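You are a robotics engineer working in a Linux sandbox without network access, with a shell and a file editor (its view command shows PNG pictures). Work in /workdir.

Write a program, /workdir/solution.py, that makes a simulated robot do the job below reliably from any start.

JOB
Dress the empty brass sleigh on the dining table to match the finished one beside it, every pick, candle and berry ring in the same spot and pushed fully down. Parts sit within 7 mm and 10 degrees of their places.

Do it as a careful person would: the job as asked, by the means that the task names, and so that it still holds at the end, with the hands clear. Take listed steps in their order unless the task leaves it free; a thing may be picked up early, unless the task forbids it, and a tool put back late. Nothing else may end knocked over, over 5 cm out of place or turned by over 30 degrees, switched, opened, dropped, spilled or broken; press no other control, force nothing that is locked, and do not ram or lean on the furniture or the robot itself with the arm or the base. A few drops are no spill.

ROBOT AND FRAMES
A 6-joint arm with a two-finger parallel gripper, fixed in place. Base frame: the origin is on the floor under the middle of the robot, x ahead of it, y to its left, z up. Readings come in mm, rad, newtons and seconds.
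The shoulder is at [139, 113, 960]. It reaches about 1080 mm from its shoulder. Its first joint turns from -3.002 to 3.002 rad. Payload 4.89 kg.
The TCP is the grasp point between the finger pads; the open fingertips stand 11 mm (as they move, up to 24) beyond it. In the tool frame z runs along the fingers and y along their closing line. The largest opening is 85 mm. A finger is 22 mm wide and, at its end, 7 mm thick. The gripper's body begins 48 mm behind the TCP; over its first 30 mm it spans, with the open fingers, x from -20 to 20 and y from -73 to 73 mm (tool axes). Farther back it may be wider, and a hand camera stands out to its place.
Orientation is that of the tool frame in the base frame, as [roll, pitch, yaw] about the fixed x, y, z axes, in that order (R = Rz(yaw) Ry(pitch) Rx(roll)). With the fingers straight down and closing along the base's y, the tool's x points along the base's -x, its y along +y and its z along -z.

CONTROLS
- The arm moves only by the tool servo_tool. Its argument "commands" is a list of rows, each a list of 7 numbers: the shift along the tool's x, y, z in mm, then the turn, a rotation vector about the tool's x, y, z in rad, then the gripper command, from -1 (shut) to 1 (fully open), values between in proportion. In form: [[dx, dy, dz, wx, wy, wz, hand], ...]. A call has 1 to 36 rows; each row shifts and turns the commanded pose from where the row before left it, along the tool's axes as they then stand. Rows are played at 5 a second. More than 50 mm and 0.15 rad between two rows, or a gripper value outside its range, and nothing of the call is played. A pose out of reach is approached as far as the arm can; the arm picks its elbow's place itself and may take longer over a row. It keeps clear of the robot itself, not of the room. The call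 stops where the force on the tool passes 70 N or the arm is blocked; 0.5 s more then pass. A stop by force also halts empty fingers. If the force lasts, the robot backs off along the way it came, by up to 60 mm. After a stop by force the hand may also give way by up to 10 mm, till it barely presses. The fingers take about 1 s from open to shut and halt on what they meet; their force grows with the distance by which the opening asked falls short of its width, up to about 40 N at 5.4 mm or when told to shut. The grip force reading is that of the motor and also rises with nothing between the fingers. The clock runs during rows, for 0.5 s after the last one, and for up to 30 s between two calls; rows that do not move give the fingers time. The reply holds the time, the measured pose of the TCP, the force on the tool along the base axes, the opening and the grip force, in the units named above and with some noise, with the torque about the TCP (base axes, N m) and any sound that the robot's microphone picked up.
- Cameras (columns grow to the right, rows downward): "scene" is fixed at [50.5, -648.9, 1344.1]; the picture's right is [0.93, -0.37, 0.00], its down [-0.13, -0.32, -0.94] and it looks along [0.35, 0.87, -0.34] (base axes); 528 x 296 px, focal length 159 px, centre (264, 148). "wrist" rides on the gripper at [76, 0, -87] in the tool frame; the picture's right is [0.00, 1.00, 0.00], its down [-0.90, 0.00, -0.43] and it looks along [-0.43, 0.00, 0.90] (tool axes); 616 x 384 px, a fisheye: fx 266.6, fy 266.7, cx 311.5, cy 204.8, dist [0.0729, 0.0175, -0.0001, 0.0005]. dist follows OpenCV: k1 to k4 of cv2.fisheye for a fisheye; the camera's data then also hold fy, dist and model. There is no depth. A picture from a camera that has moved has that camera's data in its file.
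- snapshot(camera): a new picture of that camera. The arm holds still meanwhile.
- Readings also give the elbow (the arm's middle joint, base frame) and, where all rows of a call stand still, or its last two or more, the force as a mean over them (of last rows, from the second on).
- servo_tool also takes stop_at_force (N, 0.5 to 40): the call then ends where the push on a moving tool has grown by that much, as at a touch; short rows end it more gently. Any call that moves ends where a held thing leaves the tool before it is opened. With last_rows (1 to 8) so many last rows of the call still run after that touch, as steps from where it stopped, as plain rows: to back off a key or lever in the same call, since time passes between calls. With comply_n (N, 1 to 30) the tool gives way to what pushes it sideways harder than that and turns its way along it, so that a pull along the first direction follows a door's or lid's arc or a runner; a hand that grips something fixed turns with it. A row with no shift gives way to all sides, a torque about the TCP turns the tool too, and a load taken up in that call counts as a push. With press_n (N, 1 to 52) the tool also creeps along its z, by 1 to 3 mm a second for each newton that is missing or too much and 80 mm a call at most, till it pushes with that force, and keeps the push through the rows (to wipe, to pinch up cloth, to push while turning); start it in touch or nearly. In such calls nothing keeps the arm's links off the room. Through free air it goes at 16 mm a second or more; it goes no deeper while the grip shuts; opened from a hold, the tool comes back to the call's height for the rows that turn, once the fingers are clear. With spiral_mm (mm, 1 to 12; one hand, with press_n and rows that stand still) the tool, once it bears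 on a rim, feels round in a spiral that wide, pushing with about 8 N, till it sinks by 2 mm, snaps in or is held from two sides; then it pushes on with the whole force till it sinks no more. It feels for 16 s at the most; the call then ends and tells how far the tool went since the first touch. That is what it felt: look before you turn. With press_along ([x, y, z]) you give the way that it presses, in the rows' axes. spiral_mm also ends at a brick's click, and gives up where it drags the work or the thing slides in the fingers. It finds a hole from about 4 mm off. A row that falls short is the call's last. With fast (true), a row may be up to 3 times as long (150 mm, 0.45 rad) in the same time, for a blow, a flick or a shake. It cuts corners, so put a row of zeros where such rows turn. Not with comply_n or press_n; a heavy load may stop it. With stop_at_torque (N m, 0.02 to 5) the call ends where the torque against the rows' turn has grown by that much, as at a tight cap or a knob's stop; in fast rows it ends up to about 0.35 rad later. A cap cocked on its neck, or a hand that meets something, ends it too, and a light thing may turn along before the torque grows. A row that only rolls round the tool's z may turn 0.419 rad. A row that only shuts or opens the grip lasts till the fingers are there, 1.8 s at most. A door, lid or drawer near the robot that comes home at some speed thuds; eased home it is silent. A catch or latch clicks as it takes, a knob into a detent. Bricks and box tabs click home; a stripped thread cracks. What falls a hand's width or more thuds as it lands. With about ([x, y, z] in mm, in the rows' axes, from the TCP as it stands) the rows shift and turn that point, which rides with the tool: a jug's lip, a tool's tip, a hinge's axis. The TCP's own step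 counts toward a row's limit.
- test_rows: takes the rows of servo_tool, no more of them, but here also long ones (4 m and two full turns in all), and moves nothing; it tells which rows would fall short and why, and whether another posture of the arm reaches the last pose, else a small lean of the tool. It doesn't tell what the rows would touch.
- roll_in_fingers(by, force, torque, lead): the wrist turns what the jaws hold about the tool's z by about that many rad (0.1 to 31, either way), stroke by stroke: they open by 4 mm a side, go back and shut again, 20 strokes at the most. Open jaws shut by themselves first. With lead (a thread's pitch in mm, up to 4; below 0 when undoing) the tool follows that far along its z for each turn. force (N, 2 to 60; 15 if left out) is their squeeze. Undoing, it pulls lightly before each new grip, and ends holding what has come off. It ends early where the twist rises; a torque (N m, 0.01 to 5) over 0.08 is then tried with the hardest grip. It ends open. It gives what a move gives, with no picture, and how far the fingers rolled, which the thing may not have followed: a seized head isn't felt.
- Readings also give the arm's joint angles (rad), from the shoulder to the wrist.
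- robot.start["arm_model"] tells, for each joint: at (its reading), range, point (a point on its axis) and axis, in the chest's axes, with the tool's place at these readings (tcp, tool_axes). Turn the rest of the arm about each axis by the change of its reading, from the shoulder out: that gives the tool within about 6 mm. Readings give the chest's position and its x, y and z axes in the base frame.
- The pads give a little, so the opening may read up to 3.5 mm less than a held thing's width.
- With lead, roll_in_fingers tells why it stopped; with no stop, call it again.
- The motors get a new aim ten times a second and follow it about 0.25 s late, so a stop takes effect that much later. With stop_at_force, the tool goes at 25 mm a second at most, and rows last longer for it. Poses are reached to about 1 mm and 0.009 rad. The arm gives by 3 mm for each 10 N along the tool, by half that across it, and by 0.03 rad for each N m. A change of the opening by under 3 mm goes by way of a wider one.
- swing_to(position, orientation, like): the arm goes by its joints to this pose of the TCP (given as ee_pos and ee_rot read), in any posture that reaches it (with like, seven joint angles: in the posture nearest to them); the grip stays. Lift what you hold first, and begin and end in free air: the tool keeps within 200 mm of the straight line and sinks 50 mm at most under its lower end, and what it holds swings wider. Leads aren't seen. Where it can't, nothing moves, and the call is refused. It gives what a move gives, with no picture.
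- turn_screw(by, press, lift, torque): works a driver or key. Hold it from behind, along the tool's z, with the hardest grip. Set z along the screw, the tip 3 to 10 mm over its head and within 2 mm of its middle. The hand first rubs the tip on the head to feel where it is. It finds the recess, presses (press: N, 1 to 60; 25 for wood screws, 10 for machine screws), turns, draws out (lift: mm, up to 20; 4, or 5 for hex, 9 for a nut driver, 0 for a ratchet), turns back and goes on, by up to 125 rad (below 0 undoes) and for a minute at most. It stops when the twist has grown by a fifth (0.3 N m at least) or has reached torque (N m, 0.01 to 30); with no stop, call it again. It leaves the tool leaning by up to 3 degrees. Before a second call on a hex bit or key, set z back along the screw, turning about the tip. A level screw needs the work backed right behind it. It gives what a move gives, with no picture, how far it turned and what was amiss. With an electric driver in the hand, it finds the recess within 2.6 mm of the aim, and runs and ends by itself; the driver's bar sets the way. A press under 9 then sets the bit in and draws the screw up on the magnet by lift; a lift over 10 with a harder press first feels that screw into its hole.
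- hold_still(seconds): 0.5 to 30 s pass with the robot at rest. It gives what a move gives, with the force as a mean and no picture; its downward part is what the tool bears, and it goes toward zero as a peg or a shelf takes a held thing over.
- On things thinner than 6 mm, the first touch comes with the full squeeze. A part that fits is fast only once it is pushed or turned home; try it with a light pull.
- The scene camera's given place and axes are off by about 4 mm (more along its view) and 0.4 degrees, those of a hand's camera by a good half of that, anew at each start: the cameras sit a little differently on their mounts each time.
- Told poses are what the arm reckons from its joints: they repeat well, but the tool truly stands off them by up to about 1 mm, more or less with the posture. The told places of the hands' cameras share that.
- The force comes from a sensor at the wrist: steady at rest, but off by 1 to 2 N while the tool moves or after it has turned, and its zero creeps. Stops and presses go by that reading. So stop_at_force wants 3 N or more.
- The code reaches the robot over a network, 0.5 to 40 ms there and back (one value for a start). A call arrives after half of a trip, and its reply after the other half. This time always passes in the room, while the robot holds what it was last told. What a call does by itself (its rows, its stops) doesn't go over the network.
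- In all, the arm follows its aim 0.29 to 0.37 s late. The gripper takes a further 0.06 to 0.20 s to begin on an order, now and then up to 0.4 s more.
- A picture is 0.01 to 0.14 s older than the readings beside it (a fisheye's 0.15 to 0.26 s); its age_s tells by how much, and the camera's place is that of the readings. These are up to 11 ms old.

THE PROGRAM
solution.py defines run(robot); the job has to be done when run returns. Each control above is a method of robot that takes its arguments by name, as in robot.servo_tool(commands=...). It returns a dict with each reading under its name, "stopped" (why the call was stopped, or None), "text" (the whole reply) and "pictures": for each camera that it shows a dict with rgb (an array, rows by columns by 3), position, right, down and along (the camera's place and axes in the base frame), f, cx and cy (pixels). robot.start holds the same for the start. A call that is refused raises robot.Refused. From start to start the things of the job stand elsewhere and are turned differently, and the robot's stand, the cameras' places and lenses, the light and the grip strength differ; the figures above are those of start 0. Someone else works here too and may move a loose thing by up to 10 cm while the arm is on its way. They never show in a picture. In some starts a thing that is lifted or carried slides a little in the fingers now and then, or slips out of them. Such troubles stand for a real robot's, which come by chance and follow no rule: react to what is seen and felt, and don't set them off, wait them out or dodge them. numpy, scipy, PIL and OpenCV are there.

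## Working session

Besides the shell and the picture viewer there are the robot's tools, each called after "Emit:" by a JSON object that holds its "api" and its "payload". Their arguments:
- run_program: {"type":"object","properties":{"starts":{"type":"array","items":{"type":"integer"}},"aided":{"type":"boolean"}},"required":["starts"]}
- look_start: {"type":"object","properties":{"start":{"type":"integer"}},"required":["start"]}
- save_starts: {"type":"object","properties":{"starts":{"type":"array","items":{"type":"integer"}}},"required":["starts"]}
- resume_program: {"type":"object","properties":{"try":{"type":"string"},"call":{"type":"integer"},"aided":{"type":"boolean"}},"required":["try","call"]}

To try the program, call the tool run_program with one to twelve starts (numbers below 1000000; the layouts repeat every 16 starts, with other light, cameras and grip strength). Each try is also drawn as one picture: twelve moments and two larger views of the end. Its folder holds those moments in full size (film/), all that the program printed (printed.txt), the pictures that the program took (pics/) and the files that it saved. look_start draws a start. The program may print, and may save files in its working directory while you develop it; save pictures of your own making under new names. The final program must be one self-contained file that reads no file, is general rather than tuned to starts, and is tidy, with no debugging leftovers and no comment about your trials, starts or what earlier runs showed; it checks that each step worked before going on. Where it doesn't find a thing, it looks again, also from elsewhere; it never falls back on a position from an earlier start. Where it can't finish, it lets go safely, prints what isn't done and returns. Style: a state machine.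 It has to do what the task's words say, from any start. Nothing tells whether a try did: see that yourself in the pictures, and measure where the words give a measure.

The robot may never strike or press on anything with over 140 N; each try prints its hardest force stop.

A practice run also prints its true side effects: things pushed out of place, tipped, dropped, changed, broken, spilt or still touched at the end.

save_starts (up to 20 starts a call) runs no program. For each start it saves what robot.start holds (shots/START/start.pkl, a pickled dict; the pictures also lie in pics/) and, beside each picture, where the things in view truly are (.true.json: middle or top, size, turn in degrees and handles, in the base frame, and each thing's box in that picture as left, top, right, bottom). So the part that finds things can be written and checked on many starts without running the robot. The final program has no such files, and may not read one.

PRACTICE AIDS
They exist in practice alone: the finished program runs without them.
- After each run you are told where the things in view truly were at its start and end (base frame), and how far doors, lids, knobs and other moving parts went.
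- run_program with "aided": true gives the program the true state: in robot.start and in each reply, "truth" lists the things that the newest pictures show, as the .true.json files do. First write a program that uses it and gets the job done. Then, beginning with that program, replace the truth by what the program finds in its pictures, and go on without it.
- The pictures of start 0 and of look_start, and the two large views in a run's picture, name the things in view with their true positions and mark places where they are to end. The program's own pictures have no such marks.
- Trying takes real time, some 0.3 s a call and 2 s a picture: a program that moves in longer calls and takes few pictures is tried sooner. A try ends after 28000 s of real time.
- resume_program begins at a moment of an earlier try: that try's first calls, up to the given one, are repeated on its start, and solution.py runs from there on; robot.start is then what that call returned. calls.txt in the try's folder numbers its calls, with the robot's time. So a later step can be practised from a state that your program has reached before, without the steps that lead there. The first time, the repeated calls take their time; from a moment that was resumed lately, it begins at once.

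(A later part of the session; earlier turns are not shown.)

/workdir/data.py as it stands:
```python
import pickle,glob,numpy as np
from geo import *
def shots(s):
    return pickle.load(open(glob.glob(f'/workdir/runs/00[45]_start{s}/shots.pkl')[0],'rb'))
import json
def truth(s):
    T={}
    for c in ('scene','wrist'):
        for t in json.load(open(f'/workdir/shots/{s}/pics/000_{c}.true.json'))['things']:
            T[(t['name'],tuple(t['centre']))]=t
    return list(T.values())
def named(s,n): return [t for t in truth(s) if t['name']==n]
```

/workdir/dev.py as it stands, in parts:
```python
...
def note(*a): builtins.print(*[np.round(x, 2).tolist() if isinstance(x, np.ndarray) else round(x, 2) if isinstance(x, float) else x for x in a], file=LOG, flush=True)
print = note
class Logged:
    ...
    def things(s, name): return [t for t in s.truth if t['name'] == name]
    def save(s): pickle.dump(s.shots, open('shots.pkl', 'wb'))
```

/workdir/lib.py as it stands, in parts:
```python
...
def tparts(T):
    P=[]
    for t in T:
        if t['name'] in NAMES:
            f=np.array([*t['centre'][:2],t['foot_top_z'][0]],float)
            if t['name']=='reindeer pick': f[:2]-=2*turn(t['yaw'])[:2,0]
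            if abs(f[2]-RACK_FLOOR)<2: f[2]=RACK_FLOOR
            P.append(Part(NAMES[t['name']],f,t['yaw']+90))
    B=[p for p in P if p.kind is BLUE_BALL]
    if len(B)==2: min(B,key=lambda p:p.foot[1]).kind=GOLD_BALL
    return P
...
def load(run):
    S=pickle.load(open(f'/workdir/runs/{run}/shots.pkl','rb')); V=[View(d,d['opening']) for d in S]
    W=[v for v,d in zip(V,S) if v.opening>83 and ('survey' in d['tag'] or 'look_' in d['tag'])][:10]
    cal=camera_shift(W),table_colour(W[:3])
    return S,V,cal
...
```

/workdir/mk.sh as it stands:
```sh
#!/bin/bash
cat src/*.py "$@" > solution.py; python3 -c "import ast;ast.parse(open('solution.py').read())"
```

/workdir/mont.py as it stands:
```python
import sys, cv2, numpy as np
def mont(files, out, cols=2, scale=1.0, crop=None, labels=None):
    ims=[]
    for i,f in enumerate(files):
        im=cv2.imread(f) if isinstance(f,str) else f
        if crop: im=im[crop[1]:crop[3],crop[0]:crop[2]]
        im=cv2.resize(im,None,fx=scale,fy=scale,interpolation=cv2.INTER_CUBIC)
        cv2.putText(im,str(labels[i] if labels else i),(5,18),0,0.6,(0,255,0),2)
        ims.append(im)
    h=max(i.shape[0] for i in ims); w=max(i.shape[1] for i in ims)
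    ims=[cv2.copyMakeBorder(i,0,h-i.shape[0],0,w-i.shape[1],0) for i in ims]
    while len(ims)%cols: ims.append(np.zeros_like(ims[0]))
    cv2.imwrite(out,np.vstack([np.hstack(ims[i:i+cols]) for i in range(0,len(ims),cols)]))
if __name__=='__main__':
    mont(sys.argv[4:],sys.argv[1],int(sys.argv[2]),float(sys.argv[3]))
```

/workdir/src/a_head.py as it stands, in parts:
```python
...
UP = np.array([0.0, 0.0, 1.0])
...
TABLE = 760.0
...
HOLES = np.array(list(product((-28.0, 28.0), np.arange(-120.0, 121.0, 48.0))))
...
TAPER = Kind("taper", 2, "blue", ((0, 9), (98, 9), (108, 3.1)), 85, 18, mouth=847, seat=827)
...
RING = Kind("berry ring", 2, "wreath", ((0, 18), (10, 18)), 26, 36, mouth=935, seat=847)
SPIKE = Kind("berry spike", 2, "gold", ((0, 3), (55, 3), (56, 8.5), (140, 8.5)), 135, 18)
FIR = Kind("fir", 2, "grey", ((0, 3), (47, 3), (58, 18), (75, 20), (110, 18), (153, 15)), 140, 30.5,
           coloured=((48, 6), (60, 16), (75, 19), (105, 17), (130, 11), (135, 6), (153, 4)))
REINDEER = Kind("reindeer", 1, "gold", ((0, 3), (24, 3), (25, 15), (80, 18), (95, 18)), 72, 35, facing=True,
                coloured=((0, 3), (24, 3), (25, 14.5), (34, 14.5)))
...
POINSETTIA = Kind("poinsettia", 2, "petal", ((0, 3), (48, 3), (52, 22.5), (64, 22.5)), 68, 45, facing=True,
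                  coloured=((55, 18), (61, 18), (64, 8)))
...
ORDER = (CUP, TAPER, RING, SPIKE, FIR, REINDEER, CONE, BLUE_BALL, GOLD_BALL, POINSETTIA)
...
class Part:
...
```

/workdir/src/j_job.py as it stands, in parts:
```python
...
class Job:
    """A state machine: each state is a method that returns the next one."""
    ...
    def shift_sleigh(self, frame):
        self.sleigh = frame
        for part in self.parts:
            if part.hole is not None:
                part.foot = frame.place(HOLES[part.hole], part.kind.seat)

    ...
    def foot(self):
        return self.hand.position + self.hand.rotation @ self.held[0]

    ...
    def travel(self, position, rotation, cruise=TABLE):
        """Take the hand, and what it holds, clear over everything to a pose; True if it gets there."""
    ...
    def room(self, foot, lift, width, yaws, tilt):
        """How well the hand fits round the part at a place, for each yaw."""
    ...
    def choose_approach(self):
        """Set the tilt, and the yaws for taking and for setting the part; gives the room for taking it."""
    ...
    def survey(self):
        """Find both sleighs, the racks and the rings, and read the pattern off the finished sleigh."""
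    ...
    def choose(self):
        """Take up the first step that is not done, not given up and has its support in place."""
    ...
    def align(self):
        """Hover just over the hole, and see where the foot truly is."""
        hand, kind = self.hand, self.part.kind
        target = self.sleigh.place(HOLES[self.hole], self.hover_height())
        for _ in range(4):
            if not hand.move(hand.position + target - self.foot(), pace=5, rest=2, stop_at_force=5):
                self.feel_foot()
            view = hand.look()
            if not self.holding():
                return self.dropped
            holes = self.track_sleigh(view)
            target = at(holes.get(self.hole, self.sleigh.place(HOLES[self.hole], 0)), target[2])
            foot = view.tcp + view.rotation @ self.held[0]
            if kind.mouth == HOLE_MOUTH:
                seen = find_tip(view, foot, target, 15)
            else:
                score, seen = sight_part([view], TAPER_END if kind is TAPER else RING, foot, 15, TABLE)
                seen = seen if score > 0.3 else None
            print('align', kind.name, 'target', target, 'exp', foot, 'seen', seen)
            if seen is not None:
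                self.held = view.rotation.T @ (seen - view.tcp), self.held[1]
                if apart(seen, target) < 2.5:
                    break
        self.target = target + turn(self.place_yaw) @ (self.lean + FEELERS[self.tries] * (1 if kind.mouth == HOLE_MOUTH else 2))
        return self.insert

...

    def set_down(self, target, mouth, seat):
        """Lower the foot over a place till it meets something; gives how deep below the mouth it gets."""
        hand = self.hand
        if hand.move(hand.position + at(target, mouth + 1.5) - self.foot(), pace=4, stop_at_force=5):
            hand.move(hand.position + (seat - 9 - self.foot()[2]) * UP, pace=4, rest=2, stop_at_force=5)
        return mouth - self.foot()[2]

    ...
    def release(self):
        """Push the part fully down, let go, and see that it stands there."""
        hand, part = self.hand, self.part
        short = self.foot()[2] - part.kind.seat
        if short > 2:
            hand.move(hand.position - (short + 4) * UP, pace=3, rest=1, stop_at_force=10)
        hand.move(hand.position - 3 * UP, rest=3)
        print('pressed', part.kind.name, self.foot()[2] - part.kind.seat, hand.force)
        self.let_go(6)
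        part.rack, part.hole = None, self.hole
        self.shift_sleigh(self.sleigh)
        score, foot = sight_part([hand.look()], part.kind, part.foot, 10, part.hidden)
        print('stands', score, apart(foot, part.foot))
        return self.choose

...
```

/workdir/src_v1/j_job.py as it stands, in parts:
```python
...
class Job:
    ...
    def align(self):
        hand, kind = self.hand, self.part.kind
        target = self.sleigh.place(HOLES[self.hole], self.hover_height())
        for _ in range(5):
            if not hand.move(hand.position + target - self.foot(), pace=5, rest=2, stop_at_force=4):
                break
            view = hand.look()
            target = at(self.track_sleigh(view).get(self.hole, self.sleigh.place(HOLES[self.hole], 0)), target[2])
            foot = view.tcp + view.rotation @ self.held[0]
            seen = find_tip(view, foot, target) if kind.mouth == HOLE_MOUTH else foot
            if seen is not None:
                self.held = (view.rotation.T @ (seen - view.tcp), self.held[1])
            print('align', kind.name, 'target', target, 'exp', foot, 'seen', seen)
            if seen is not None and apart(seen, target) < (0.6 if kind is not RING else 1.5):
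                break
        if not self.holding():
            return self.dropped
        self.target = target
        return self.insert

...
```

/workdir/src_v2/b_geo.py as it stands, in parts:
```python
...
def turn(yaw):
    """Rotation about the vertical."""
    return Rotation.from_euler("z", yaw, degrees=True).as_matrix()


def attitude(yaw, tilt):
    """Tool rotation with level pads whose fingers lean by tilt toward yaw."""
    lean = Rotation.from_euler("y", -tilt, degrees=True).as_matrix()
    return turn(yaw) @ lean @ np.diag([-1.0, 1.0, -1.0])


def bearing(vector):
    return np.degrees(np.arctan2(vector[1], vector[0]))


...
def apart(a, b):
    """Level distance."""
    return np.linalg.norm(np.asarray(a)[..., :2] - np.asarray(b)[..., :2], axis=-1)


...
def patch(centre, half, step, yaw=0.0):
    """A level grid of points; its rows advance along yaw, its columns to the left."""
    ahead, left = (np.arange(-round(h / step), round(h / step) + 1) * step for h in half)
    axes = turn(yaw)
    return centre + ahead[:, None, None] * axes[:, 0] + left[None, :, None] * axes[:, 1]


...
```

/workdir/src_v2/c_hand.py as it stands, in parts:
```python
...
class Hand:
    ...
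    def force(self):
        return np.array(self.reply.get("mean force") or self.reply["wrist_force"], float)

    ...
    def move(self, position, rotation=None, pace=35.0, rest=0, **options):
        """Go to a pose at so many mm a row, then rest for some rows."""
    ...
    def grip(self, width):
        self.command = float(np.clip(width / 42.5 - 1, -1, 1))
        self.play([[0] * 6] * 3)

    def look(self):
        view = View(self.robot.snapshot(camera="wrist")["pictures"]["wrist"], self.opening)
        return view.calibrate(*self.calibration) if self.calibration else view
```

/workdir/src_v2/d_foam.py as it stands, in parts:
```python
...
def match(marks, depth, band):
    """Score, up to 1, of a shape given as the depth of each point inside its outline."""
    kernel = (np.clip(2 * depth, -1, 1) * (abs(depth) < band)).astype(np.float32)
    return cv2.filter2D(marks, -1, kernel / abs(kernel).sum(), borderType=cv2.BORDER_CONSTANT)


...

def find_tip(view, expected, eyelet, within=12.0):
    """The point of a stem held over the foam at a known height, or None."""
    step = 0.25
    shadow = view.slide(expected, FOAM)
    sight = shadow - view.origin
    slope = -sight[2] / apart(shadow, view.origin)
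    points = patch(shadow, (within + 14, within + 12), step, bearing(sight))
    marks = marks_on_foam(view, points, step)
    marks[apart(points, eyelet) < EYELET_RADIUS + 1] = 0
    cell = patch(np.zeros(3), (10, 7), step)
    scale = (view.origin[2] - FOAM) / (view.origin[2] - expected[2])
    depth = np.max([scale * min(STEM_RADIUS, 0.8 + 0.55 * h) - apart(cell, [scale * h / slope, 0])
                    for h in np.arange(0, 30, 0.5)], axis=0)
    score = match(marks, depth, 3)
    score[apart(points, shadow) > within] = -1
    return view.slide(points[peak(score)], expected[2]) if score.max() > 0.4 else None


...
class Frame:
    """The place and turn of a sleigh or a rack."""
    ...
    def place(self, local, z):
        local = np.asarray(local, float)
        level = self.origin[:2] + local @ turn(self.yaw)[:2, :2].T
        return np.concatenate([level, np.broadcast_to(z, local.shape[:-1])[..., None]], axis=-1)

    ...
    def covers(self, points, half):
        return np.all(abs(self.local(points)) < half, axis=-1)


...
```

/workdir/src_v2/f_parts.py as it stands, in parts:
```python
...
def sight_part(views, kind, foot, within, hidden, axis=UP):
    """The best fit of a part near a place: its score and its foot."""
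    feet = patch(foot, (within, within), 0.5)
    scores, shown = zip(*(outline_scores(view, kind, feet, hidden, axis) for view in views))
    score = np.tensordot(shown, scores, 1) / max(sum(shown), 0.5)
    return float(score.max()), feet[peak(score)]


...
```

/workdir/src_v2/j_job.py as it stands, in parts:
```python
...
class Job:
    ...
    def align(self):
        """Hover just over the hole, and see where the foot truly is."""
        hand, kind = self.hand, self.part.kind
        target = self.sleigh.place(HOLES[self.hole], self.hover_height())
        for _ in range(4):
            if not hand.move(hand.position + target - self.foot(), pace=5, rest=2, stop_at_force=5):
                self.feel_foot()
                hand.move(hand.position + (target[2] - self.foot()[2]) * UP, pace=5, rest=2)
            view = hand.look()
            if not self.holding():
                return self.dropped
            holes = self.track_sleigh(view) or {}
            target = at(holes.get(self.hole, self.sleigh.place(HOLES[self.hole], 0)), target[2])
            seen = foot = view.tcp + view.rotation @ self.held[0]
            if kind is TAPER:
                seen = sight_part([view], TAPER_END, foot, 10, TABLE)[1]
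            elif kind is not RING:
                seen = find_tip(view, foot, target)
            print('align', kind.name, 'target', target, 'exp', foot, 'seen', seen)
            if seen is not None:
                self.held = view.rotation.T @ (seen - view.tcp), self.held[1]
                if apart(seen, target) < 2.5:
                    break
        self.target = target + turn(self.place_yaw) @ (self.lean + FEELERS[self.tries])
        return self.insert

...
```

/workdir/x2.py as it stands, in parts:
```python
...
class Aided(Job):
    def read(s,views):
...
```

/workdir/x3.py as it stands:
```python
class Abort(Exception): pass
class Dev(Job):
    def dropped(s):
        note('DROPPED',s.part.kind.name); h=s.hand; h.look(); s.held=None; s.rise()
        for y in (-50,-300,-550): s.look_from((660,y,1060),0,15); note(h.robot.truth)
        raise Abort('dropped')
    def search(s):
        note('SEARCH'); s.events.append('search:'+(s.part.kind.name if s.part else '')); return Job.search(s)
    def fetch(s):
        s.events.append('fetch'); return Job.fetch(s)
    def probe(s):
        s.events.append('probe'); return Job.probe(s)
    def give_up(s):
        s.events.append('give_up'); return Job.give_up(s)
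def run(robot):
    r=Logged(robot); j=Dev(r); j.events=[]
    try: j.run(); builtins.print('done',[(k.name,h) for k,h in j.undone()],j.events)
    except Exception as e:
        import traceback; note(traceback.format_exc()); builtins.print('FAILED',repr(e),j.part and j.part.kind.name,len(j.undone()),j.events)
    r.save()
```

View /workdir/v/a.png

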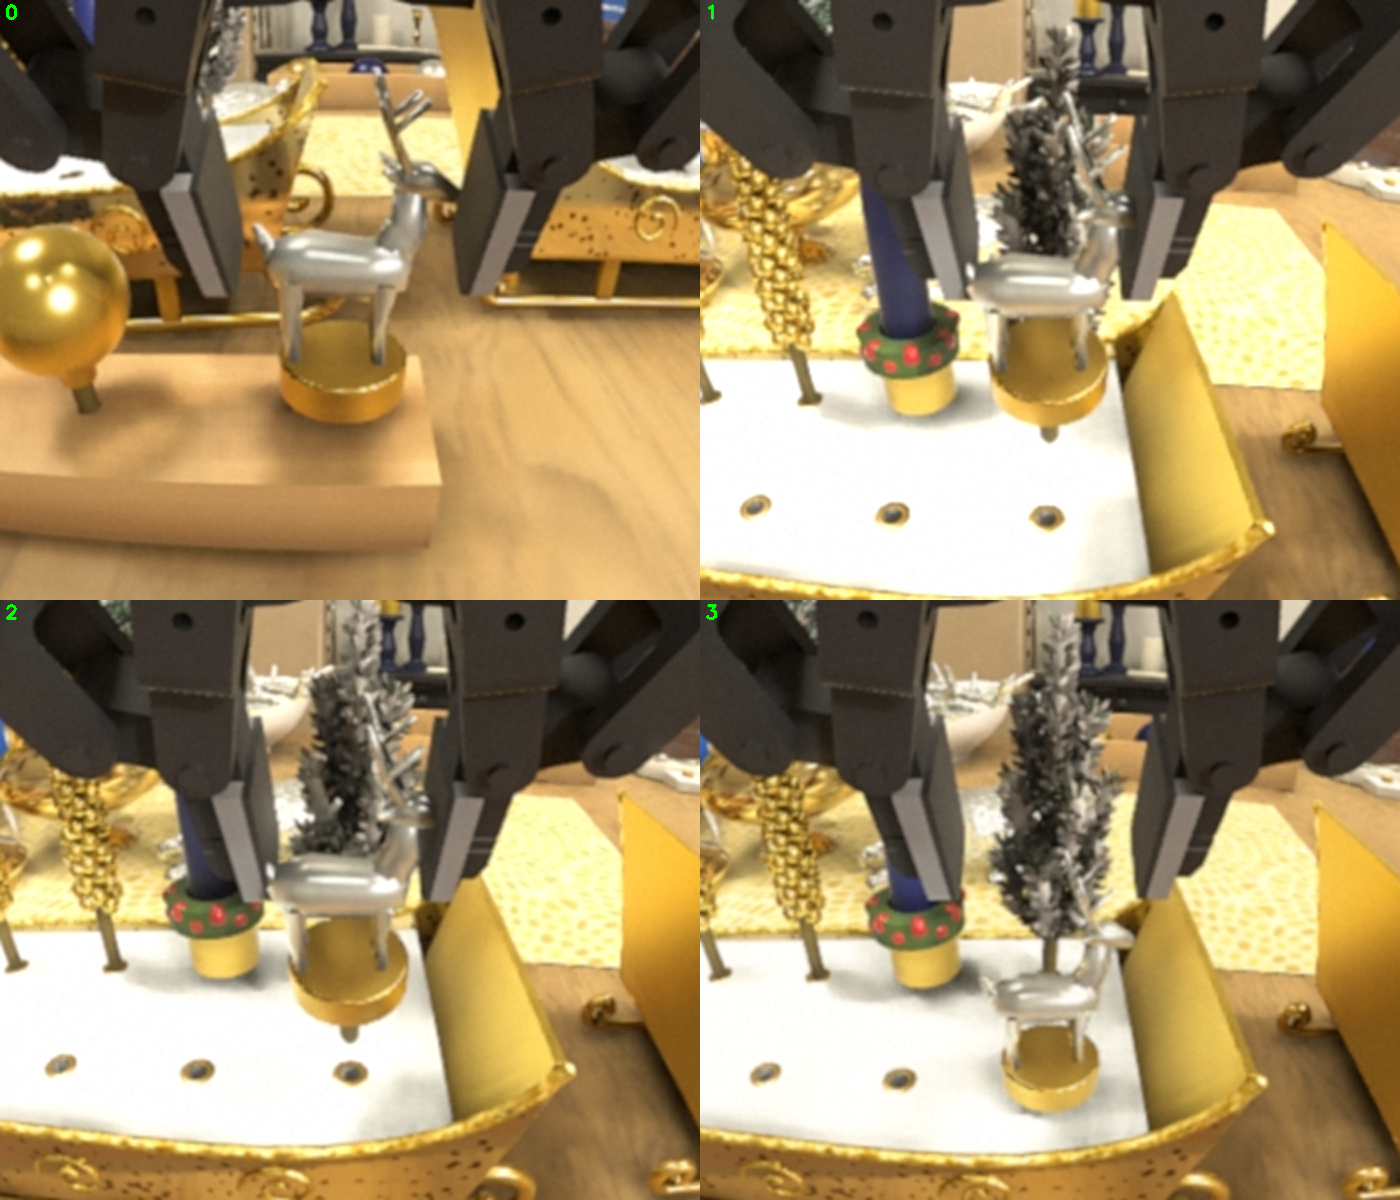

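```bash
cd /workdir && python3 - <<'E'
p='src/a_head.py'; s=open(p).read()
s=s.replace("(110, 18), (153, 15)), 140, 30.5,","(110, 20), (135, 14), (153, 8)), 116, 39,")
open(p,'w').write(s)
E
cat >> lib.py <<'E'
RUNS={0:'011_start0',1:'011_start1',2:'011_start2',3:'012_start3',4:'011_start4',5:'011_start5',6:'011_start6',7:'012_start7',8:'012_start8',9:'013_start25',10:'013_start10',11:'012_start11',12:'013_start12',13:'013_start13',14:'012_start14',15:'013_start15'}
def replay(run):
    """A Job after its survey, from the saved pictures."""
    import builtins,io,contextlib
    f=f'/workdir/runs/{run}/job.pkl'
    class R: start=dict(ee_pos=[0,0,0],ee_rot=[0,0,0],opening=85.1)
    j=Job(R)
    if not os.path.exists(f):
        S=iter(pickle.load(open(f'/workdir/runs/{run}/shots.pkl','rb')))
        j.hand.play=lambda *a,**k: True
        R.snapshot=lambda camera:dict(pictures=dict(wrist=next(S)))
        with contextlib.redirect_stdout(io.StringIO()): j.survey()
        fr=lambda F:(F.origin,F.yaw)
        pickle.dump((fr(j.sleigh),fr(j.model),[(fr(a),b) for a,b in j.racks],j.card,[(p.kind.name,p.foot,p.yaw,p.rack) for p in j.parts],[(k.name,h) for k,h in j.plan],j.hand.calibration),open(f,'wb'))
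    a,b,c,j.card,P,pl,j.hand.calibration=pickle.load(open(f,'rb')); K={k.name:k for k in ORDER}
    j.sleigh,j.model,j.racks=Frame(*a),Frame(*b),[(Frame(*x),y) for x,y in c]
    j.parts=[Part(K[p[0]],*p[1:]) for p in P]; j.plan=[(K[k],h) for k,h in pl]
    return j
E
cat > t27.py <<'E'
from lib import *
import io,contextlib,sys
for L,run in RUNS.items():
    j=replay(run); out=[]
    for _ in range(16):
        j.choose(); b=io.StringIO()
        with contextlib.redirect_stdout(b): take=j.choose_approach()
        k=j.part.kind; seat=j.sleigh.place(HOLES[j.hole],k.seat)
        put=j.room(seat,k.mouth-k.seat+25,k.width+6,[j.place_yaw],j.tilt)[0]
        if k.name in sys.argv[1:] or min(take,put)<3: out.append(f"{k.name[-5:]}{j.hole} t{j.tilt:.0f} y{j.pick_yaw:.0f}/{j.place_yaw:.0f} r{take:.1f}/{put:.1f}")
        j.part.rack,j.part.hole=None,j.hole; j.shift_sleigh(j.sleigh)
    print(L,' | '.join(out))
E
time python3 t27.py fir
cat > x4.py <<'E'
def run(robot):
    r=Logged(robot); j=Job(r); j.survey(); h=j.hand
    for kind,name in ((REINDEER,'reindeer pick'),(POINSETTIA,'poinsettia pick')):
        p=min([p for p in j.parts if p.kind is kind],key=lambda p:p.foot[1]); j.part=p; j.hole=6
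        j.travel(p.foot+kind.hover*UP,attitude(p.yaw,30)); h.grip(kind.width+16)
        p.foot=sight_part([h.look()],kind,p.foot,12,p.hidden)[1]
        out=[]
        for y in (12,12,12,-3,-3,0,0):
            ok=h.move(p.foot+kind.grip*UP,attitude(p.yaw+y,30),pace=5,rest=1); h.grip(0); w=h.opening; h.grip(kind.width+6); h.look()
            out.append((y,w,min(r.things(name),key=lambda t:t['centre'][1])['yaw']+90-round(p.yaw)))
        builtins.print(kind.name,out)
        h.move(p.foot+kind.hover*UP,pace=8)
    r.save()
E
./mk.sh dev.py x4.py
```

```text
0  ring10 t30 y-34/1 r1.0/6.0 | fir6 t35 y37/-39 r6.0/6.0 | fir11 t30 y31/41 r6.0/6.0 |  ball1 t30 y1/-59 r6.0/2.7 | ettia5 t30 y43/36 r6.0/1.5
1 fir6 t30 y34/-41 r6.0/6.0 | fir11 t30 y28/39 r6.0/6.0 |  ball1 t30 y-8/-61 r6.0/2.7 | ettia5 t30 y35/34 r6.0/1.5
2 fir6 t30 y34/-32 r6.0/6.0 | fir11 t30 y28/48 r6.0/6.0 |  ball1 t30 y-2/-52 r6.0/2.7 | ettia5 t30 y49/43 r6.0/1.5
3 fir6 t30 y35/-35 r6.0/6.0 | fir11 t30 y27/45 r6.0/6.0 |  ball1 t30 y0/-55 r6.0/2.7 | ettia5 t30 y29/40 r6.0/1.5
4  ring10 t30 y36/-1 r1.1/6.0 | fir6 t30 y41/-41 r6.0/6.0 | fir11 t30 y23/39 r6.0/6.0 |  ball1 t30 y-4/-61 r6.0/2.7 | ettia5 t30 y27/34 r6.0/1.5
5  ring10 t30 y17/-12 r1.8/6.0 | fir6 t30 y33/-52 r6.0/6.0 | fir11 t30 y28/28 r6.0/6.0 |  ball1 t30 y-8/-72 r6.0/2.7 | ettia5 t30 y30/23 r6.0/1.5
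6  ring10 t30 y21/5 r1.6/6.0 | fir6 t30 y32/-35 r6.0/6.0 | fir11 t30 y26/45 r6.0/6.0 |  ball1 t30 y-4/-55 r6.0/2.7 | ettia5 t30 y46/40 r6.0/1.5
7  ring10 t30 y-44/4 r-7.0/6.0 | fir6 t30 y51/-36 r6.0/6.0 | fir11 t30 y22/44 r6.0/6.0 |  ball1 t30 y-9/-56 r6.0/2.7 | ettia5 t30 y26/39 r6.0/1.5
8 fir6 t30 y31/-43 r6.0/6.0 | fir11 t30 y25/37 r6.0/6.0 |  ball1 t30 y-2/-63 r6.0/2.7 | ettia5 t30 y35/32 r6.0/1.5
9 fir6 t30 y37/-36 r6.0/6.0 | fir11 t30 y31/44 r6.0/6.0 |  ball1 t30 y5/-56 r6.0/2.7 | ettia5 t30 y40/39 r6.0/1.5
10 fir6 t30 y33/-48 r6.0/6.0 | fir11 t30 y27/32 r6.0/6.0 |  ball1 t30 y2/-68 r6.0/2.7 | ettia5 t30 y27/27 r6.0/1.5
11  ring10 t30 y-42/-5 r-4.5/6.0 | fir6 t30 y50/-45 r6.0/6.0 | fir11 t30 y24/35 r6.0/6.0 |  ball1 t30 y-6/-65 r6.0/2.7 | ettia5 t30 y39/30 r6.0/1.5
12 fir6 t30 y33/-34 r6.0/6.0 | fir11 t30 y25/46 r6.0/6.0 |  ball1 t30 y-5/-54 r6.0/2.7 | ettia5 t30 y36/41 r6.0/1.5
13 ettia5 t30 y15/16 r6.0/-2.5 | fir6 t30 y15/46 r6.0/6.0 | fir11 t30 y43/-34 r6.0/6.0
14 fir6 t30 y32/-38 r6.0/6.0 | fir11 t30 y25/42 r6.0/6.0 |  ball1 t30 y-7/-58 r6.0/2.7 | ettia5 t30 y38/37 r6.0/1.5
15 fir6 t30 y50/-39 r5.9/6.0 | fir11 t30 y23/41 r6.0/6.0 |  ball1 t30 y8/-59 r6.0/2.7 | ettia5 t30 y36/36 r6.0/1.5
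real	4m40.010s
user	4m34.540s
sys	0m5.435s
```

Emit:
{"api": "run_program", "payload": {"starts": [12], "aided": true}}

```text
start 12: the program ran to its end; ended at 120 s after 91 calls; force stops 0; side effects: none; picture: runs/015_start12/film.png
truly, at the start (base frame, mm): brass sleigh middle [838.0, -239.0, 822.0], turned -85.0 degrees; poinsettia pick middle [692.0, 129.0, 797.0], turned -89.0 degrees; poinsettia pick middle [694.0, 49.0, 797.0], turned -89.0 degrees; berry spike middle [767.0, 165.0, 835.0], turned -89.0 degrees; berry spike middle [770.0, 16.0, 835.0], turned -89.0 degrees; snowy fir pick middle [843.0, 167.0, 842.0], turned -89.0 degrees; short taper middle [768.0, 91.0, 819.0], turned -89.0 degrees; short taper middle [843.0, 93.0, 819.0], turned -89.0 degrees; snowy fir pick middle [846.0, 17.0, 842.0], turned -89.0 degrees; candle cup middle [720.0, -83.0, 790.0], turned -90.0 degrees; candle cup middle [720.0, -150.0, 790.0], turned -90.0 degrees; cone pick middle [720.0, -217.0, 804.0], turned -90.0 degrees; ball pick middle [720.0, -284.0, 800.0], turned -90.0 degrees; ball pick middle [720.0, -351.0, 800.0], turned -90.0 degrees; reindeer pick middle [720.0, -419.0, 813.0], turned -90.0 degrees; berry ring middle [756.0, -496.0, 765.0], turned -100.0 degrees
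truly, at the end (base frame, mm): brass sleigh middle [838.0, -239.0, 822.0], turned -85.0 degrees; poinsettia pick middle [692.0, 129.0, 797.0], turned -89.0 degrees; poinsettia pick middle [694.0, 49.0, 797.0], turned -89.0 degrees; berry spike middle [767.0, 165.0, 835.0], turned -89.0 degrees; berry spike middle [770.0, 16.0, 835.0], turned -89.0 degrees; snowy fir pick middle [842.0, 167.0, 842.0], turned -89.0 degrees; short taper middle [768.0, 91.0, 819.0], turned -89.0 degrees; short taper middle [843.0, 93.0, 819.0], turned -89.0 degrees; snowy fir pick middle [846.0, 17.0, 842.0], turned -89.0 degrees; candle cup middle [720.0, -83.0, 790.0], turned -90.0 degrees; candle cup middle [720.0, -150.0, 790.0], turned -90.0 degrees; cone pick middle [720.0, -217.0, 804.0], turned -90.0 degrees; ball pick middle [720.0, -284.0, 800.0], turned -90.0 degrees; ball pick middle [720.0, -351.0, 800.0], turned -90.0 degrees; reindeer pick middle [720.0, -419.0, 813.0], turned -87.0 degrees; berry ring middle [756.0, -496.0, 765.0], turned -100.0 degrees
reindeer [(12, 36.5, 2.0), (12, 36.0, 4.0), (12, 36.0, 5.0), (-3, 36.0, 5.0), (-3, 36.0, 4.0), (0, 35.2, 3.0), (0, 35.2, 3.0)]
poinsettia [(12, 43.5, -1.0), (12, 43.5, -1.0), (12, 43.5, -1.0), (-3, 44.8, -1.0), (-3, 44.8, -1.0), (0, 44.8, -1.0), (0, 44.8, -1.0)]
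```

```bash
cd /workdir && python3 - <<'E'
p='src/j_job.py'; s=open(p).read()
def rep(a,b,n=1):
    global s
    assert s.count(a)>=1,a
    s=s.replace(a,b) if n==0 else s.replace(a,b,n)
rep('''    def set_down(self, target''','''    def straighten(self):
        """Turn the hand about the foot till a part that has swung in the fingers is upright."""
        foot = self.foot()
        ahead, _, up = (foot - self.hand.position) @ turn(self.place_yaw)
        self.tilt = np.clip(self.tilt - np.degrees(np.arctan2(ahead, -up)), 15, 50)
        rotation = attitude(self.place_yaw, self.tilt)
        print('straighten', ahead, self.tilt)
        self.held = self.held[0], rotation.T @ UP
        self.hand.move(foot - rotation @ self.held[0], rotation, pace=2, rest=1, stop_at_force=5)

    def set_down(self, target''')
rep('''                if apart(seen, target) < 2.5:
                    break
''','''                if kind is not RING and apart(seen, view.tcp) > 8:
                    self.straighten()
                elif apart(seen, target) < 2.5:
                    break
''')
rep("        for _ in range(4):\n            if not hand.move(hand.position + target","        for _ in range(5):\n            if not hand.move(hand.position + target")
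rep('''        short = self.foot()[2] - part.kind.seat
        if short > 2:
''','''        short = self.foot()[2] - part.kind.seat
        if short > 7 and part.kind is not RING:
            self.straighten()
        if short > 2:
''')
rep("find_tip(view, foot, target, 15)","find_tip(view, foot, target)")
rep("TAPER_END if kind is TAPER else RING, foot, 15, TABLE)","TAPER_END if kind is TAPER else RING, foot, 20, TABLE)")
open(p,'w').write(s)
p='src/d_foam.py'; s=open(p).read()
rep("def find_tip(view, expected, eyelet, within=12.0):","def find_tip(view, expected, eyelet, within=(30, 8)):")
rep("points = patch(shadow, (within + 14, within + 12), step, bearing(sight))","points = patch(shadow, np.add(within, 12), step, bearing(sight))")
rep("    score[apart(points, shadow) > within] = -1\n    return view.slide","    score[~Frame(shadow, bearing(sight)).covers(points, within)] = -1\n    find_tip.score = score.max()\n    return view.slide")
open(p,'w').write(s)
E
cat > t28.py <<'E'
from lib import *
import sys,re,ast
n=0; sc=[]
for run in sys.argv[1:]:
    S,V,cal=load(run); pic=None
    for l in open(f'runs/{run}/log.txt'):
        if l.startswith('  pic'): pic=int(l.split()[1])
        m=re.match(r'align (.*) target (\[.*?\]) exp (\[.*?\]) seen (\[.*?\]|None)',l)
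        if m and m[1] not in('taper','berry ring'):
            t,e,o=[np.array(ast.literal_eval(x)) for x in m.groups()[1:]]; v=V[pic]; v.origin=v.tcp+v.rotation@(v.MOUNT+cal[0]); n+=1
            for d in (0,-18,18):
                p=find_tip(v,e+d*turn(bearing(v.rotation[:,2]))[:,0],t)
                if d==0: sc.append(find_tip.score)
                if p is None or o.ndim==0 or apart(p,o)>0.7: print(run,pic,m[1],d,None if p is None or o.ndim==0 else np.round(p-o,1),round(float(find_tip.score),2))
print(n,np.percentile(sc,[0,2,10,50]))
E
python3 t28.py $(ls runs | grep -E "^01[23]") | tail -40
```

```text
012_start8 15 candle cup -18 [0.8 0.1 0. ] 0.97
013_start12 66 reindeer -18 [ 0.8 -0.1  0. ] 0.86
251 [0.74 0.83 0.91 0.96]
```

```bash
cd /workdir && cat > x5.py <<'E'
_take=Job.take
def take(s,check=False):
    ok=_take(s,check)
    if ok and check:
        h=s.hand; pos,rot=h.position,h.rotation; k=s.part.kind
        dz=0 if k is RING else RNG.choice([-5.5,5.5]); a=RNG.choice([-10,-5,0,5,10]); note('INJECT',k.name,dz,a)
        h.grip(k.width+8); h.move(pos+rot[:,2]*dz+(2*UP if k is RING and a else 0),rot@Rotation.from_euler('y',a,degrees=True).as_matrix(),pace=3,rest=1,stop_at_force=4); h.grip(0)
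    return ok
RNG=np.random.default_rng()
Dev.take=take
E
./mk.sh dev.py x3.py x5.py
```

```text
(no output)
```

Emit:
{"api": "run_program", "payload": {"starts": [15,25,16], "aided": true}}

```text
start 15: the program ran to its end; ended at 839 s after 593 calls; force stops 0; side effects: none; picture: runs/016_start15/film.png
truly, at the start (base frame, mm): brass sleigh middle [830.0, -253.0, 822.0], turned -88.0 degrees; poinsettia pick middle [707.0, 94.0, 797.0], turned -89.0 degrees; poinsettia pick middle [708.0, 14.0, 797.0], turned -89.0 degrees; berry spike middle [782.0, 129.0, 835.0], turned -89.0 degrees; berry spike middle [783.0, -21.0, 835.0], turned -89.0 degrees; snowy fir pick middle [857.0, 130.0, 842.0], turned -89.0 degrees; short taper middle [782.0, 55.0, 819.0], turned -89.0 degrees; short taper middle [857.0, 56.0, 819.0], turned -89.0 degrees; snowy fir pick middle [859.0, -20.0, 842.0], turned -89.0 degrees; candle cup middle [641.0, 6.0, 790.0], turned -90.0 degrees; candle cup middle [641.0, -61.0, 790.0], turned -90.0 degrees; cone pick middle [641.0, -128.0, 804.0], turned -90.0 degrees; ball pick middle [641.0, -195.0, 800.0], turned -90.0 degrees; ball pick middle [642.0, -262.0, 800.0], turned -90.0 degrees; reindeer pick middle [642.0, -331.0, 813.0], turned -90.0 degrees; berry ring middle [674.0, -475.0, 765.0], turned -78.0 degrees
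truly, at the end (base frame, mm): brass sleigh middle [830.0, -253.0, 822.0], turned -88.0 degrees; poinsettia pick middle [798.0, -131.0, 830.0], turned -98.0 degrees; poinsettia pick middle [803.0, -274.0, 830.0], turned -92.0 degrees; berry spike middle [855.0, -226.0, 868.0], turned -129.0 degrees; berry spike middle [858.0, -273.0, 868.0], turned -114.0 degrees; snowy fir pick middle [856.0, -127.0, 874.0], turned -75.0 degrees; short taper middle [859.0, -321.0, 881.0], turned -109.0 degrees; short taper middle [855.0, -177.0, 881.0], turned -99.0 degrees; snowy fir pick middle [859.0, -369.0, 875.0], turned -177.0 degrees; candle cup middle [855.0, -177.0, 822.0], turned -111.0 degrees; candle cup middle [859.0, -321.0, 822.0], turned -155.0 degrees; cone pick middle [801.0, -227.0, 836.0], turned -97.0 degrees; ball pick middle [799.0, -179.0, 832.0], turned -36.0 degrees; ball pick middle [804.0, -322.0, 832.0], turned -156.0 degrees; reindeer pick middle [805.0, -371.0, 845.0], turned -89.0 degrees; berry ring middle [855.0, -176.0, 852.0], turned -40.0 degrees
done [] ['probe', 'probe', 'probe', 'probe', 'probe', 'probe']

start 25: the program ran to its end; ended at 287 s after 186 calls; force stops 0; side effects: none; picture: runs/016_start25/film.png
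truly, at the start (base frame, mm): brass sleigh middle [799.0, -346.0, 822.0], turned -86.0 degrees; poinsettia pick middle [653.0, 75.0, 797.0], turned -85.0 degrees; poinsettia pick middle [660.0, -5.0, 797.0], turned -85.0 degrees; berry spike middle [726.0, 115.0, 835.0], turned -85.0 degrees; berry spike middle [739.0, -33.0, 835.0], turned -85.0 degrees; snowy fir pick middle [801.0, 122.0, 842.0], turned -85.0 degrees; short taper middle [732.0, 42.0, 819.0], turned -85.0 degrees; short taper middle [806.0, 48.0, 819.0], turned -85.0 degrees; snowy fir pick middle [814.0, -27.0, 842.0], turned -85.0 degrees; candle cup middle [662.0, -109.0, 790.0], turned -87.0 degrees; candle cup middle [666.0, -176.0, 790.0], turned -87.0 degrees; cone pick middle [669.0, -242.0, 804.0], turned -87.0 degrees; ball pick middle [672.0, -309.0, 800.0], turned -87.0 degrees; ball pick middle [676.0, -376.0, 800.0], turned -87.0 degrees; reindeer pick middle [679.0, -445.0, 813.0], turned -87.0 degrees; berry ring middle [682.0, -577.0, 765.0], turned -83.0 degrees
truly, at the end (base frame, mm): brass sleigh middle [799.0, -346.0, 822.0], turned -86.0 degrees; poinsettia pick middle [653.0, 75.0, 797.0], turned -85.0 degrees; poinsettia pick middle [660.0, -5.0, 797.0], turned -85.0 degrees; berry spike middle [726.0, 115.0, 835.0], turned -85.0 degrees; berry spike middle [738.0, -33.0, 835.0], turned -85.0 degrees; snowy fir pick middle [801.0, 122.0, 842.0], turned -85.0 degrees; short taper middle [832.0, -413.0, 881.0], turned -109.0 degrees; short taper middle [822.0, -270.0, 881.0], turned -95.0 degrees; snowy fir pick middle [814.0, -27.0, 842.0], turned -85.0 degrees; candle cup middle [821.0, -270.0, 822.0], turned -105.0 degrees; candle cup middle [832.0, -413.0,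 822.0], turned -132.0 degrees; cone pick middle [669.0, -243.0, 804.0], turned -87.0 degrees; ball pick middle [673.0, -310.0, 800.0], turned -87.0 degrees; ball pick middle [676.0, -376.0, 800.0], turned -87.0 degrees; reindeer pick middle [679.0, -445.0, 813.0], turned -87.0 degrees; berry ring middle [682.0, -577.0, 765.0], turned -83.0 degrees
FAILED Abort('dropped') berry ring 12 []

start 16: the program ran to its end; ended at 1289 s after 985 calls; force stops 0; side effects: sl spike on the floor; picture: runs/016_start16/film.png
truly, at the start (base frame, mm): brass sleigh middle [942.0, -311.0, 822.0], turned -90.0 degrees; poinsettia pick middle [746.0, 76.0, 797.0], turned -82.0 degrees; poinsettia pick middle [757.0, -3.0, 797.0], turned -82.0 degrees; berry spike middle [817.0, 120.0, 835.0], turned -82.0 degrees; berry spike middle [836.0, -29.0, 835.0], turned -82.0 degrees; snowy fir pick middle [891.0, 130.0, 842.0], turned -82.0 degrees; short taper middle [826.0, 46.0, 819.0], turned -82.0 degrees; short taper middle [900.0, 56.0, 819.0], turned -82.0 degrees; snowy fir pick middle [911.0, -19.0, 842.0], turned -82.0 degrees; candle cup middle [795.0, -110.0, 790.0], turned -98.0 degrees; candle cup middle [785.0, -176.0, 790.0], turned -98.0 degrees; cone pick middle [775.0, -242.0, 804.0], turned -98.0 degrees; ball pick middle [765.0, -308.0, 800.0], turned -98.0 degrees; ball pick middle [755.0, -375.0, 800.0], turned -98.0 degrees; reindeer pick middle [745.0, -443.0, 813.0], turned -98.0 degrees; berry ring middle [780.0, -516.0, 765.0], turned 164.0 degrees
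truly, at the end (base frame, mm): brass sleigh middle [942.0, -311.0, 822.0], turned -90.0 degrees; poinsettia pick middle [913.0, -188.0, 830.0], turned -92.0 degrees; poinsettia pick middle [914.0, -333.0, 830.0], turned -75.0 degrees; berry spike middle [816.0, 120.0, 835.0], turned -82.0 degrees; berry spike middle [401.0, -303.0, 9.0], turned -109.0 degrees; snowy fir pick middle [971.0, -187.0, 875.0], turned -73.0 degrees; short taper middle [970.0, -379.0, 881.0], turned -111.0 degrees; short taper middle [969.0, -236.0, 881.0], turned -100.0 degrees; snowy fir pick middle [968.0, -430.0, 874.0], turned -160.0 degrees; candle cup middle [969.0, -236.0, 822.0], turned -112.0 degrees; candle cup middle [970.0, -379.0, 822.0], turned -140.0 degrees; cone pick middle [914.0, -283.0, 837.0], turned -100.0 degrees; ball pick middle [913.0, -236.0, 832.0], turned -39.0 degrees; ball pick middle [914.0, -380.0, 832.0], turned -159.0 degrees; reindeer pick middle [914.0, -429.0, 845.0], turned -93.0 degrees; berry ring middle [970.0, -236.0, 852.0], turned -161.0 degrees
done [('berry spike', 8), ('berry spike', 9)] ['probe', 'give_up', 'search:berry spike', 'search:berry spike', 'search:berry spike', 'search:berry spike', 'search:berry spike', 'search:berry spike', 'search:berry spike', 'search:berry spike', 'search:berry spike', 'probe', 'probe', 'probe', 'probe', 'probe']
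```

```bash
cd /workdir && cat > lg.sh <<'E'
#!/bin/bash
# lg.sh RUN from-pattern nlines : compact log
awk -v p="$2" '$0~p{f=1} f{print}' runs/$1/log.txt | grep -v "^track\|  pic\|^\[{" | sed -e 's/stopped in row [0-9]*: the force on the tool changed.*/STOP/' -e "s/\['mean force.*\]'\]//" -e 's/ T \[[^]]*\]//' -e 's/\[-\?3\.1[0-9]*, /[/' | cut -c1-${4:-170} | head -$3
E
chmod +x lg.sh; for s in 15 16; do grep -E "^(INJECT|insert|probe|straighten|pressed|stands|Trouble)" runs/016_start$s/log.txt | sed -e 's/ off.*//' -e 's/\[.*//' | awk '/^INJECT/{printf "\n%s", $0; next} {n=$NF; if($1=="straighten") printf " S(%s,%.0f)",$2,$3; else printf " %s:%.1f", substr($1,1,3), n}'; echo; done; ./lg.sh 016_start25 "INJECT berry ring" 8
```

```text
INJECT candle cup -5.5 10 ins:26.8 S(11.05,19) ins:-0.1 pre:-0.1 sta:1.0
INJECT candle cup -5.5 5 ins:27.4 ins:9.3 S(6.55,24) pre:-0.3 sta:1.1
INJECT taper -5.5 -5 S(-8.41,36) ins:25.1 ins:0.1 pre:-0.1 sta:0.5
INJECT taper 5.5 -5 S(-11.57,38) ins:15.6 pro:4.9 ins:20.2 ins:0.3 pre:0.2 sta:1.0
INJECT berry ring 0 -10 ins:3.2 pre:1.3 sta:0.7
INJECT berry ring 0 -5 ins:2.7 pre:2.6 sta:1.5
INJECT berry spike 5.5 0 ins:19.7 pro:4.2 ins:-0.5 pre:-0.5 sta:2.7
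INJECT berry spike -5.5 -10 S(-9.27,34) S(-7.98,37) ins:7.8 S(-0.65,38) pre:4.0 sta:4.9
INJECT fir -5.5 0 ins:28.7 ins:-0.3 pre:-0.4 sta:7.2
INJECT fir 5.5 5 ins:20.2 pro:3.4 ins:6.7 pre:5.3 sta:0.7
INJECT reindeer 5.5 0 ins:19.0 pro:4.6 ins:-0.4 pre:-0.4 sta:2.5
INJECT cone 5.5 -5 ins:18.4 pro:5.3 ins:9.6 S(-7.27,37) pre:-0.5 sta:2.5
INJECT blue ball -5.5 -10 S(-9.16,39) ins:27.7 ins:-0.2 pre:-0.3 sta:1.4
INJECT gold ball -5.5 0 ins:27.9 ins:-0.2 pre:-0.3 sta:1.0
INJECT poinsettia 5.5 5 ins:19.9 pro:3.9 ins:6.7 pre:4.6 sta:1.0
INJECT poinsettia -5.5 0 ins:28.6 ins:-0.1 pre:-0.2 sta:1.1

INJECT candle cup -5.5 5 ins:28.6 ins:8.1 S(6.95,23) pre:-0.3 sta:1.6
INJECT candle cup -5.5 0 ins:27.9 ins:-0.5 pre:-0.5 sta:1.1
INJECT taper -5.5 0 ins:25.1 ins:0.2 pre:0.1 sta:0.0
INJECT taper -5.5 0 ins:4.4 pre:4.1 sta:2.9
INJECT berry ring 0 5 ins:2.5 pre:2.5 sta:2.2
INJECT berry ring 0 -5 ins:4.0 pre:3.5 sta:4.0
INJECT berry spike 5.5 10 ins:18.3 pro:5.3 ins:23.6 ins:23.9 ins:23.5 ins:23.9 ins:23.7 ins:23.7 ins:23.9 ins:23.7 ins:23.7 ins:23.8 ins:23.8 ins:23.8 ins:23.7 ins:23.7 ins:23.7 ins:23.8 Tro:0.0
INJECT fir 5.5 5 S(8.25,31) ins:19.5 pro:4.1 ins:-0.4 pre:-0.4 sta:5.2
INJECT fir -5.5 -10 S(-22.19,41) ins:26.6 ins:-0.1 pre:-0.2 sta:0.7
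INJECT reindeer 5.5 -10 ins:18.1 pro:5.7 S(-9.27,38) ins:-0.3 pre:-0.3 sta:3.5
INJECT cone 5.5 10 S(14.12,17) ins:16.7 pro:6.9 ins:-0.5 pre:-0.6 sta:1.6
INJECT blue ball 5.5 10 S(12.59,18) ins:13.8 pro:9.6 ins:1.2 pre:1.2 sta:1.6
INJECT gold ball -5.5 10 S(7.9,22) ins:27.8 ins:-0.2 pre:-0.2 sta:2.0
INJECT poinsettia 5.5 0 ins:19.4 pro:4.4 ins:-0.1 pre:-0.1 sta:4.0
INJECT poinsettia -5.5 -10 S(-8.54,37) S(-8.1,44) ins:28.4 ins:8.0 S(6.95,39) pre:-0.7 sta:4.0
INJECT berry ring 0 -10
  # 172 grip<take t 263.5 [689.1, -672.3, 785.5] [0.525, 2.712] F [0.4, -0.2, -0.2] w 44.1 0.1  
  # 173 take<grasp t 264.8 [688.8, -672.3, 788.9] [0.698, 2.714] F [0.1, 0.0, -0.1] w 44.1 0.1  
  # 174 grip<take t 266.9 [688.8, -672.3, 788.9] [0.698, 2.714] F [-0.4, 0.0, 0.1] w 0.0 25.2  
  # 175 grasp t 268.6 [689.0, -672.6, 820.4] [0.698, 2.714] F [-0.3, -0.9, -0.2] w 0.0 25.2  
DROPPED berry ring
  # 177 travel<rise t 270.6 [689.3, -672.5, 999.7] [0.696, 2.714] F [-0.7, 0.0, 0.1] w 0.0 25.2  
  # 178 travel<rise t 272.4 [639.6, -550.6, 1000.7] [0.265, -3.14] F [1.2, 0.1, 0.3] w 0.0 24.6  
```

```bash
cd /workdir && ./lg.sh 016_start16 "INJECT berry spike" 26 150; ./lg.sh 016_start16 "Trouble" 12 150; python3 - <<'E'
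from lib import *
S=pickle.load(open('runs/016_start16/shots.pkl','rb'))
L=open('runs/016_start16/log.txt').read(); i=int(L[L.index('INJECT berry spike'):].split('  pic ')[1].split()[0])
for k in (i,i+1,i+2,i+3,i+4): print(k,S[k]['tag'],[(t['centre'],t['foot_top_z']) for t in S[k]['truth'] if 'spike' in t['name'] and t['centre'][1]<-100])
mont([S[j]['rgb'][::-1,::-1,::-1].copy() for j in (i,i+3)],'v/a.png',2,2,crop=(160,60,450,384))
E
```

```text
INJECT berry spike 5.5 10
  # 213 grip<take t 317.0 [833.5, -28.9, 900.3] [0.531, -2.569] F [0.1, -0.3, -0.5] w 26.2 0.1  
  # 214 take<grasp t 318.2 [835.7, -26.7, 896.0] [0.344, -2.564] F [-0.6, 0.2, -0.2] w 26.2 0.2  
  # 215 grip<take t 320.0 [835.6, -26.8, 896.0] [0.344, -2.564] F [-0.9, 0.3, 0.1] w 17.8 40.6  
  # 216 grasp t 321.6 [835.9, -27.4, 927.5] [0.344, -2.564] F [-0.9, 0.6, -0.7] w 17.8 41.4  
  # 217 travel<carry t 322.8 [835.8, -27.5, 1021.5] [0.344, -2.564] F [-0.6, 0.6, -0.5] w 17.8 40.4  
  # 218 travel<carry t 325.4 [971.0, -329.8, 1019.4] [0.52, 3.138] F [0.6, 0.4, -0.6] w 17.8 40.7  
  # 219 travel<carry t 327.8 [970.0, -330.3, 987.7] [0.525, -3.14] F [0.0, -0.1, -0.4] w 17.8 41.2  
  # 221 align t 329.8 [971.4, -329.8, 974.1] [0.525, -3.14] F [0.1, -0.1, 0.0] w 17.8 41.0  
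align berry spike target [970.96, -330.92, 838.68] exp [972.09, -330.58, 839.57] seen None
  # 223 align t 331.5 [971.4, -329.8, 974.1] [0.525, -3.14] F [0.0, 0.0, -0.4] w 17.8 40.4  
align berry spike target [970.92, -330.82, 838.68] exp [972.07, -330.58, 839.56] seen None
  # 225 align t 333.2 [969.8, -329.6, 972.9] [0.525, -3.14] F [-0.1, 0.1, 0.0] w 17.8 41.1  
align berry spike target [970.63, -330.79, 838.68] exp [970.53, -330.07, 838.23] seen None
  # 227 align t 335.0 [969.7, -329.4, 974.0] [0.525, -3.14] F [0.1, -0.2, -0.6] w 17.8 41.1  
align berry spike target [970.8, -330.75, 838.68] exp [970.61, -329.98, 839.32] seen None
  # 229 align t 336.5 [971.2, -329.9, 973.9] [0.525, -3.14] F [-0.3, -0.4, -0.5] w 17.8 41.2  
align berry spike target [970.72, -330.96, 838.68] exp [971.93, -330.47, 839.33] seen None
  # 231 set_down<insert t 338.4 [969.6, -329.6, 957.9] [0.525, -3.14] F [0.0, 0.1, 0.3] w 17.8 40.7  
  # 232 set_down<insert t 339.8 [970.0, -329.6, 951.4] [0.525, -3.14] F [0.0, 0.0, 1.1] w 17.8 41.2 STOP
insert berry spike short 18.31 off [0.38, -0.07] [-0.7, 0.0, 0.0]
  # 233 insert t 341.0 [968.8, -330.4, 973.5] [0.525, -3.14] F [0.2, 0.5, 0.0] w 17.8 40.8  
  # 234 probe<probe t 341.8 [961.0, -328.9, 973.4] [0.525, -3.14] F [0.5, -0.1, 0.0] w 17.8 40.5  
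  # 235 set_down<probe t 343.2 [960.3, -330.4, 958.6] [0.525, -3.14] F [-0.7, -0.1, 0.4] w 17.8 41.0  
  # 236 set_down<probe t 344.5 [960.3, -330.3, 951.5] [0.525, -3.14] F [-0.1, 0.3, 0.5] w 17.8 40.7 STOP
probe 5.29
Trouble: the berry spike does not go in.
  # 445 travel<put_back t 551.3 [969.4, -331.7, 1029.4] [0.525, -3.14] F [-0.6, -0.2, -0.7] w 17.8 40.5  
  # 446 travel<put_back t 554.0 [833.0, -27.3, 1029.1] [0.522, -2.563] F [-1.6, -0.7, 1.1] w 17.8 40.4  
  # 447 travel<put_back t 559.0 [833.0, -28.0, 929.7] [0.522, -2.563] F [-0.4, 0.7, 0.0] w 17.8 40.3  
  # 448 set_down<put_back t 560.2 [833.2, -27.9, 920.0] [0.522, -2.563] F [0.5, 0.0, -0.1] w 17.8 40.7  
  # 449 set_down<put_back t 561.2 [833.2, -27.9, 918.4] [0.522, -2.563] F [-0.3, -0.6, 0.4] w 17.8 40.5 STOP
  # 450 put_back t 562.2 [833.3, -27.8, 926.4] [0.522, -2.563] F [-0.2, -0.2, -0.5] w 17.8 40.7  
  # 451 set_down<put_back t 563.2 [831.3, -29.0, 919.9] [0.522, -2.563] F [-0.5, 0.2, 0.6] w 17.8 40.1  
  # 452 set_down<put_back t 564.3 [831.2, -28.8, 918.2] [0.522, -2.563] F [-0.3, -0.2, 0.6] w 17.5 40.1 STOP
  # 453 put_back t 565.3 [831.5, -28.6, 926.6] [0.522, -2.563] F [0.1, -0.2, -0.5] w 17.5 40.8  
  # 454 set_down<put_back t 566.3 [834.6, -28.2, 919.5] [0.522, -2.563] F [-0.2, -0.2, 0.1] w 17.5 41.0  
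  # 455 set_down<put_back t 567.3 [834.6, -27.9, 918.3] [0.522, -2.563] F [-0.2, 0.8, 0.7] w 17.5 41.1 STOP
51 carry [([979.0, -331.0, 927.0], [856.0, 998.0])]
52 align [([980.0, -331.0, 913.0], [842.0, 984.0])]
53 align [([980.0, -331.0, 913.0], [843.0, 984.0])]
54 align [([979.0, -330.0, 912.0], [841.0, 983.0])]
55 align [([979.0, -330.0, 913.0], [842.0, 984.0])]
```

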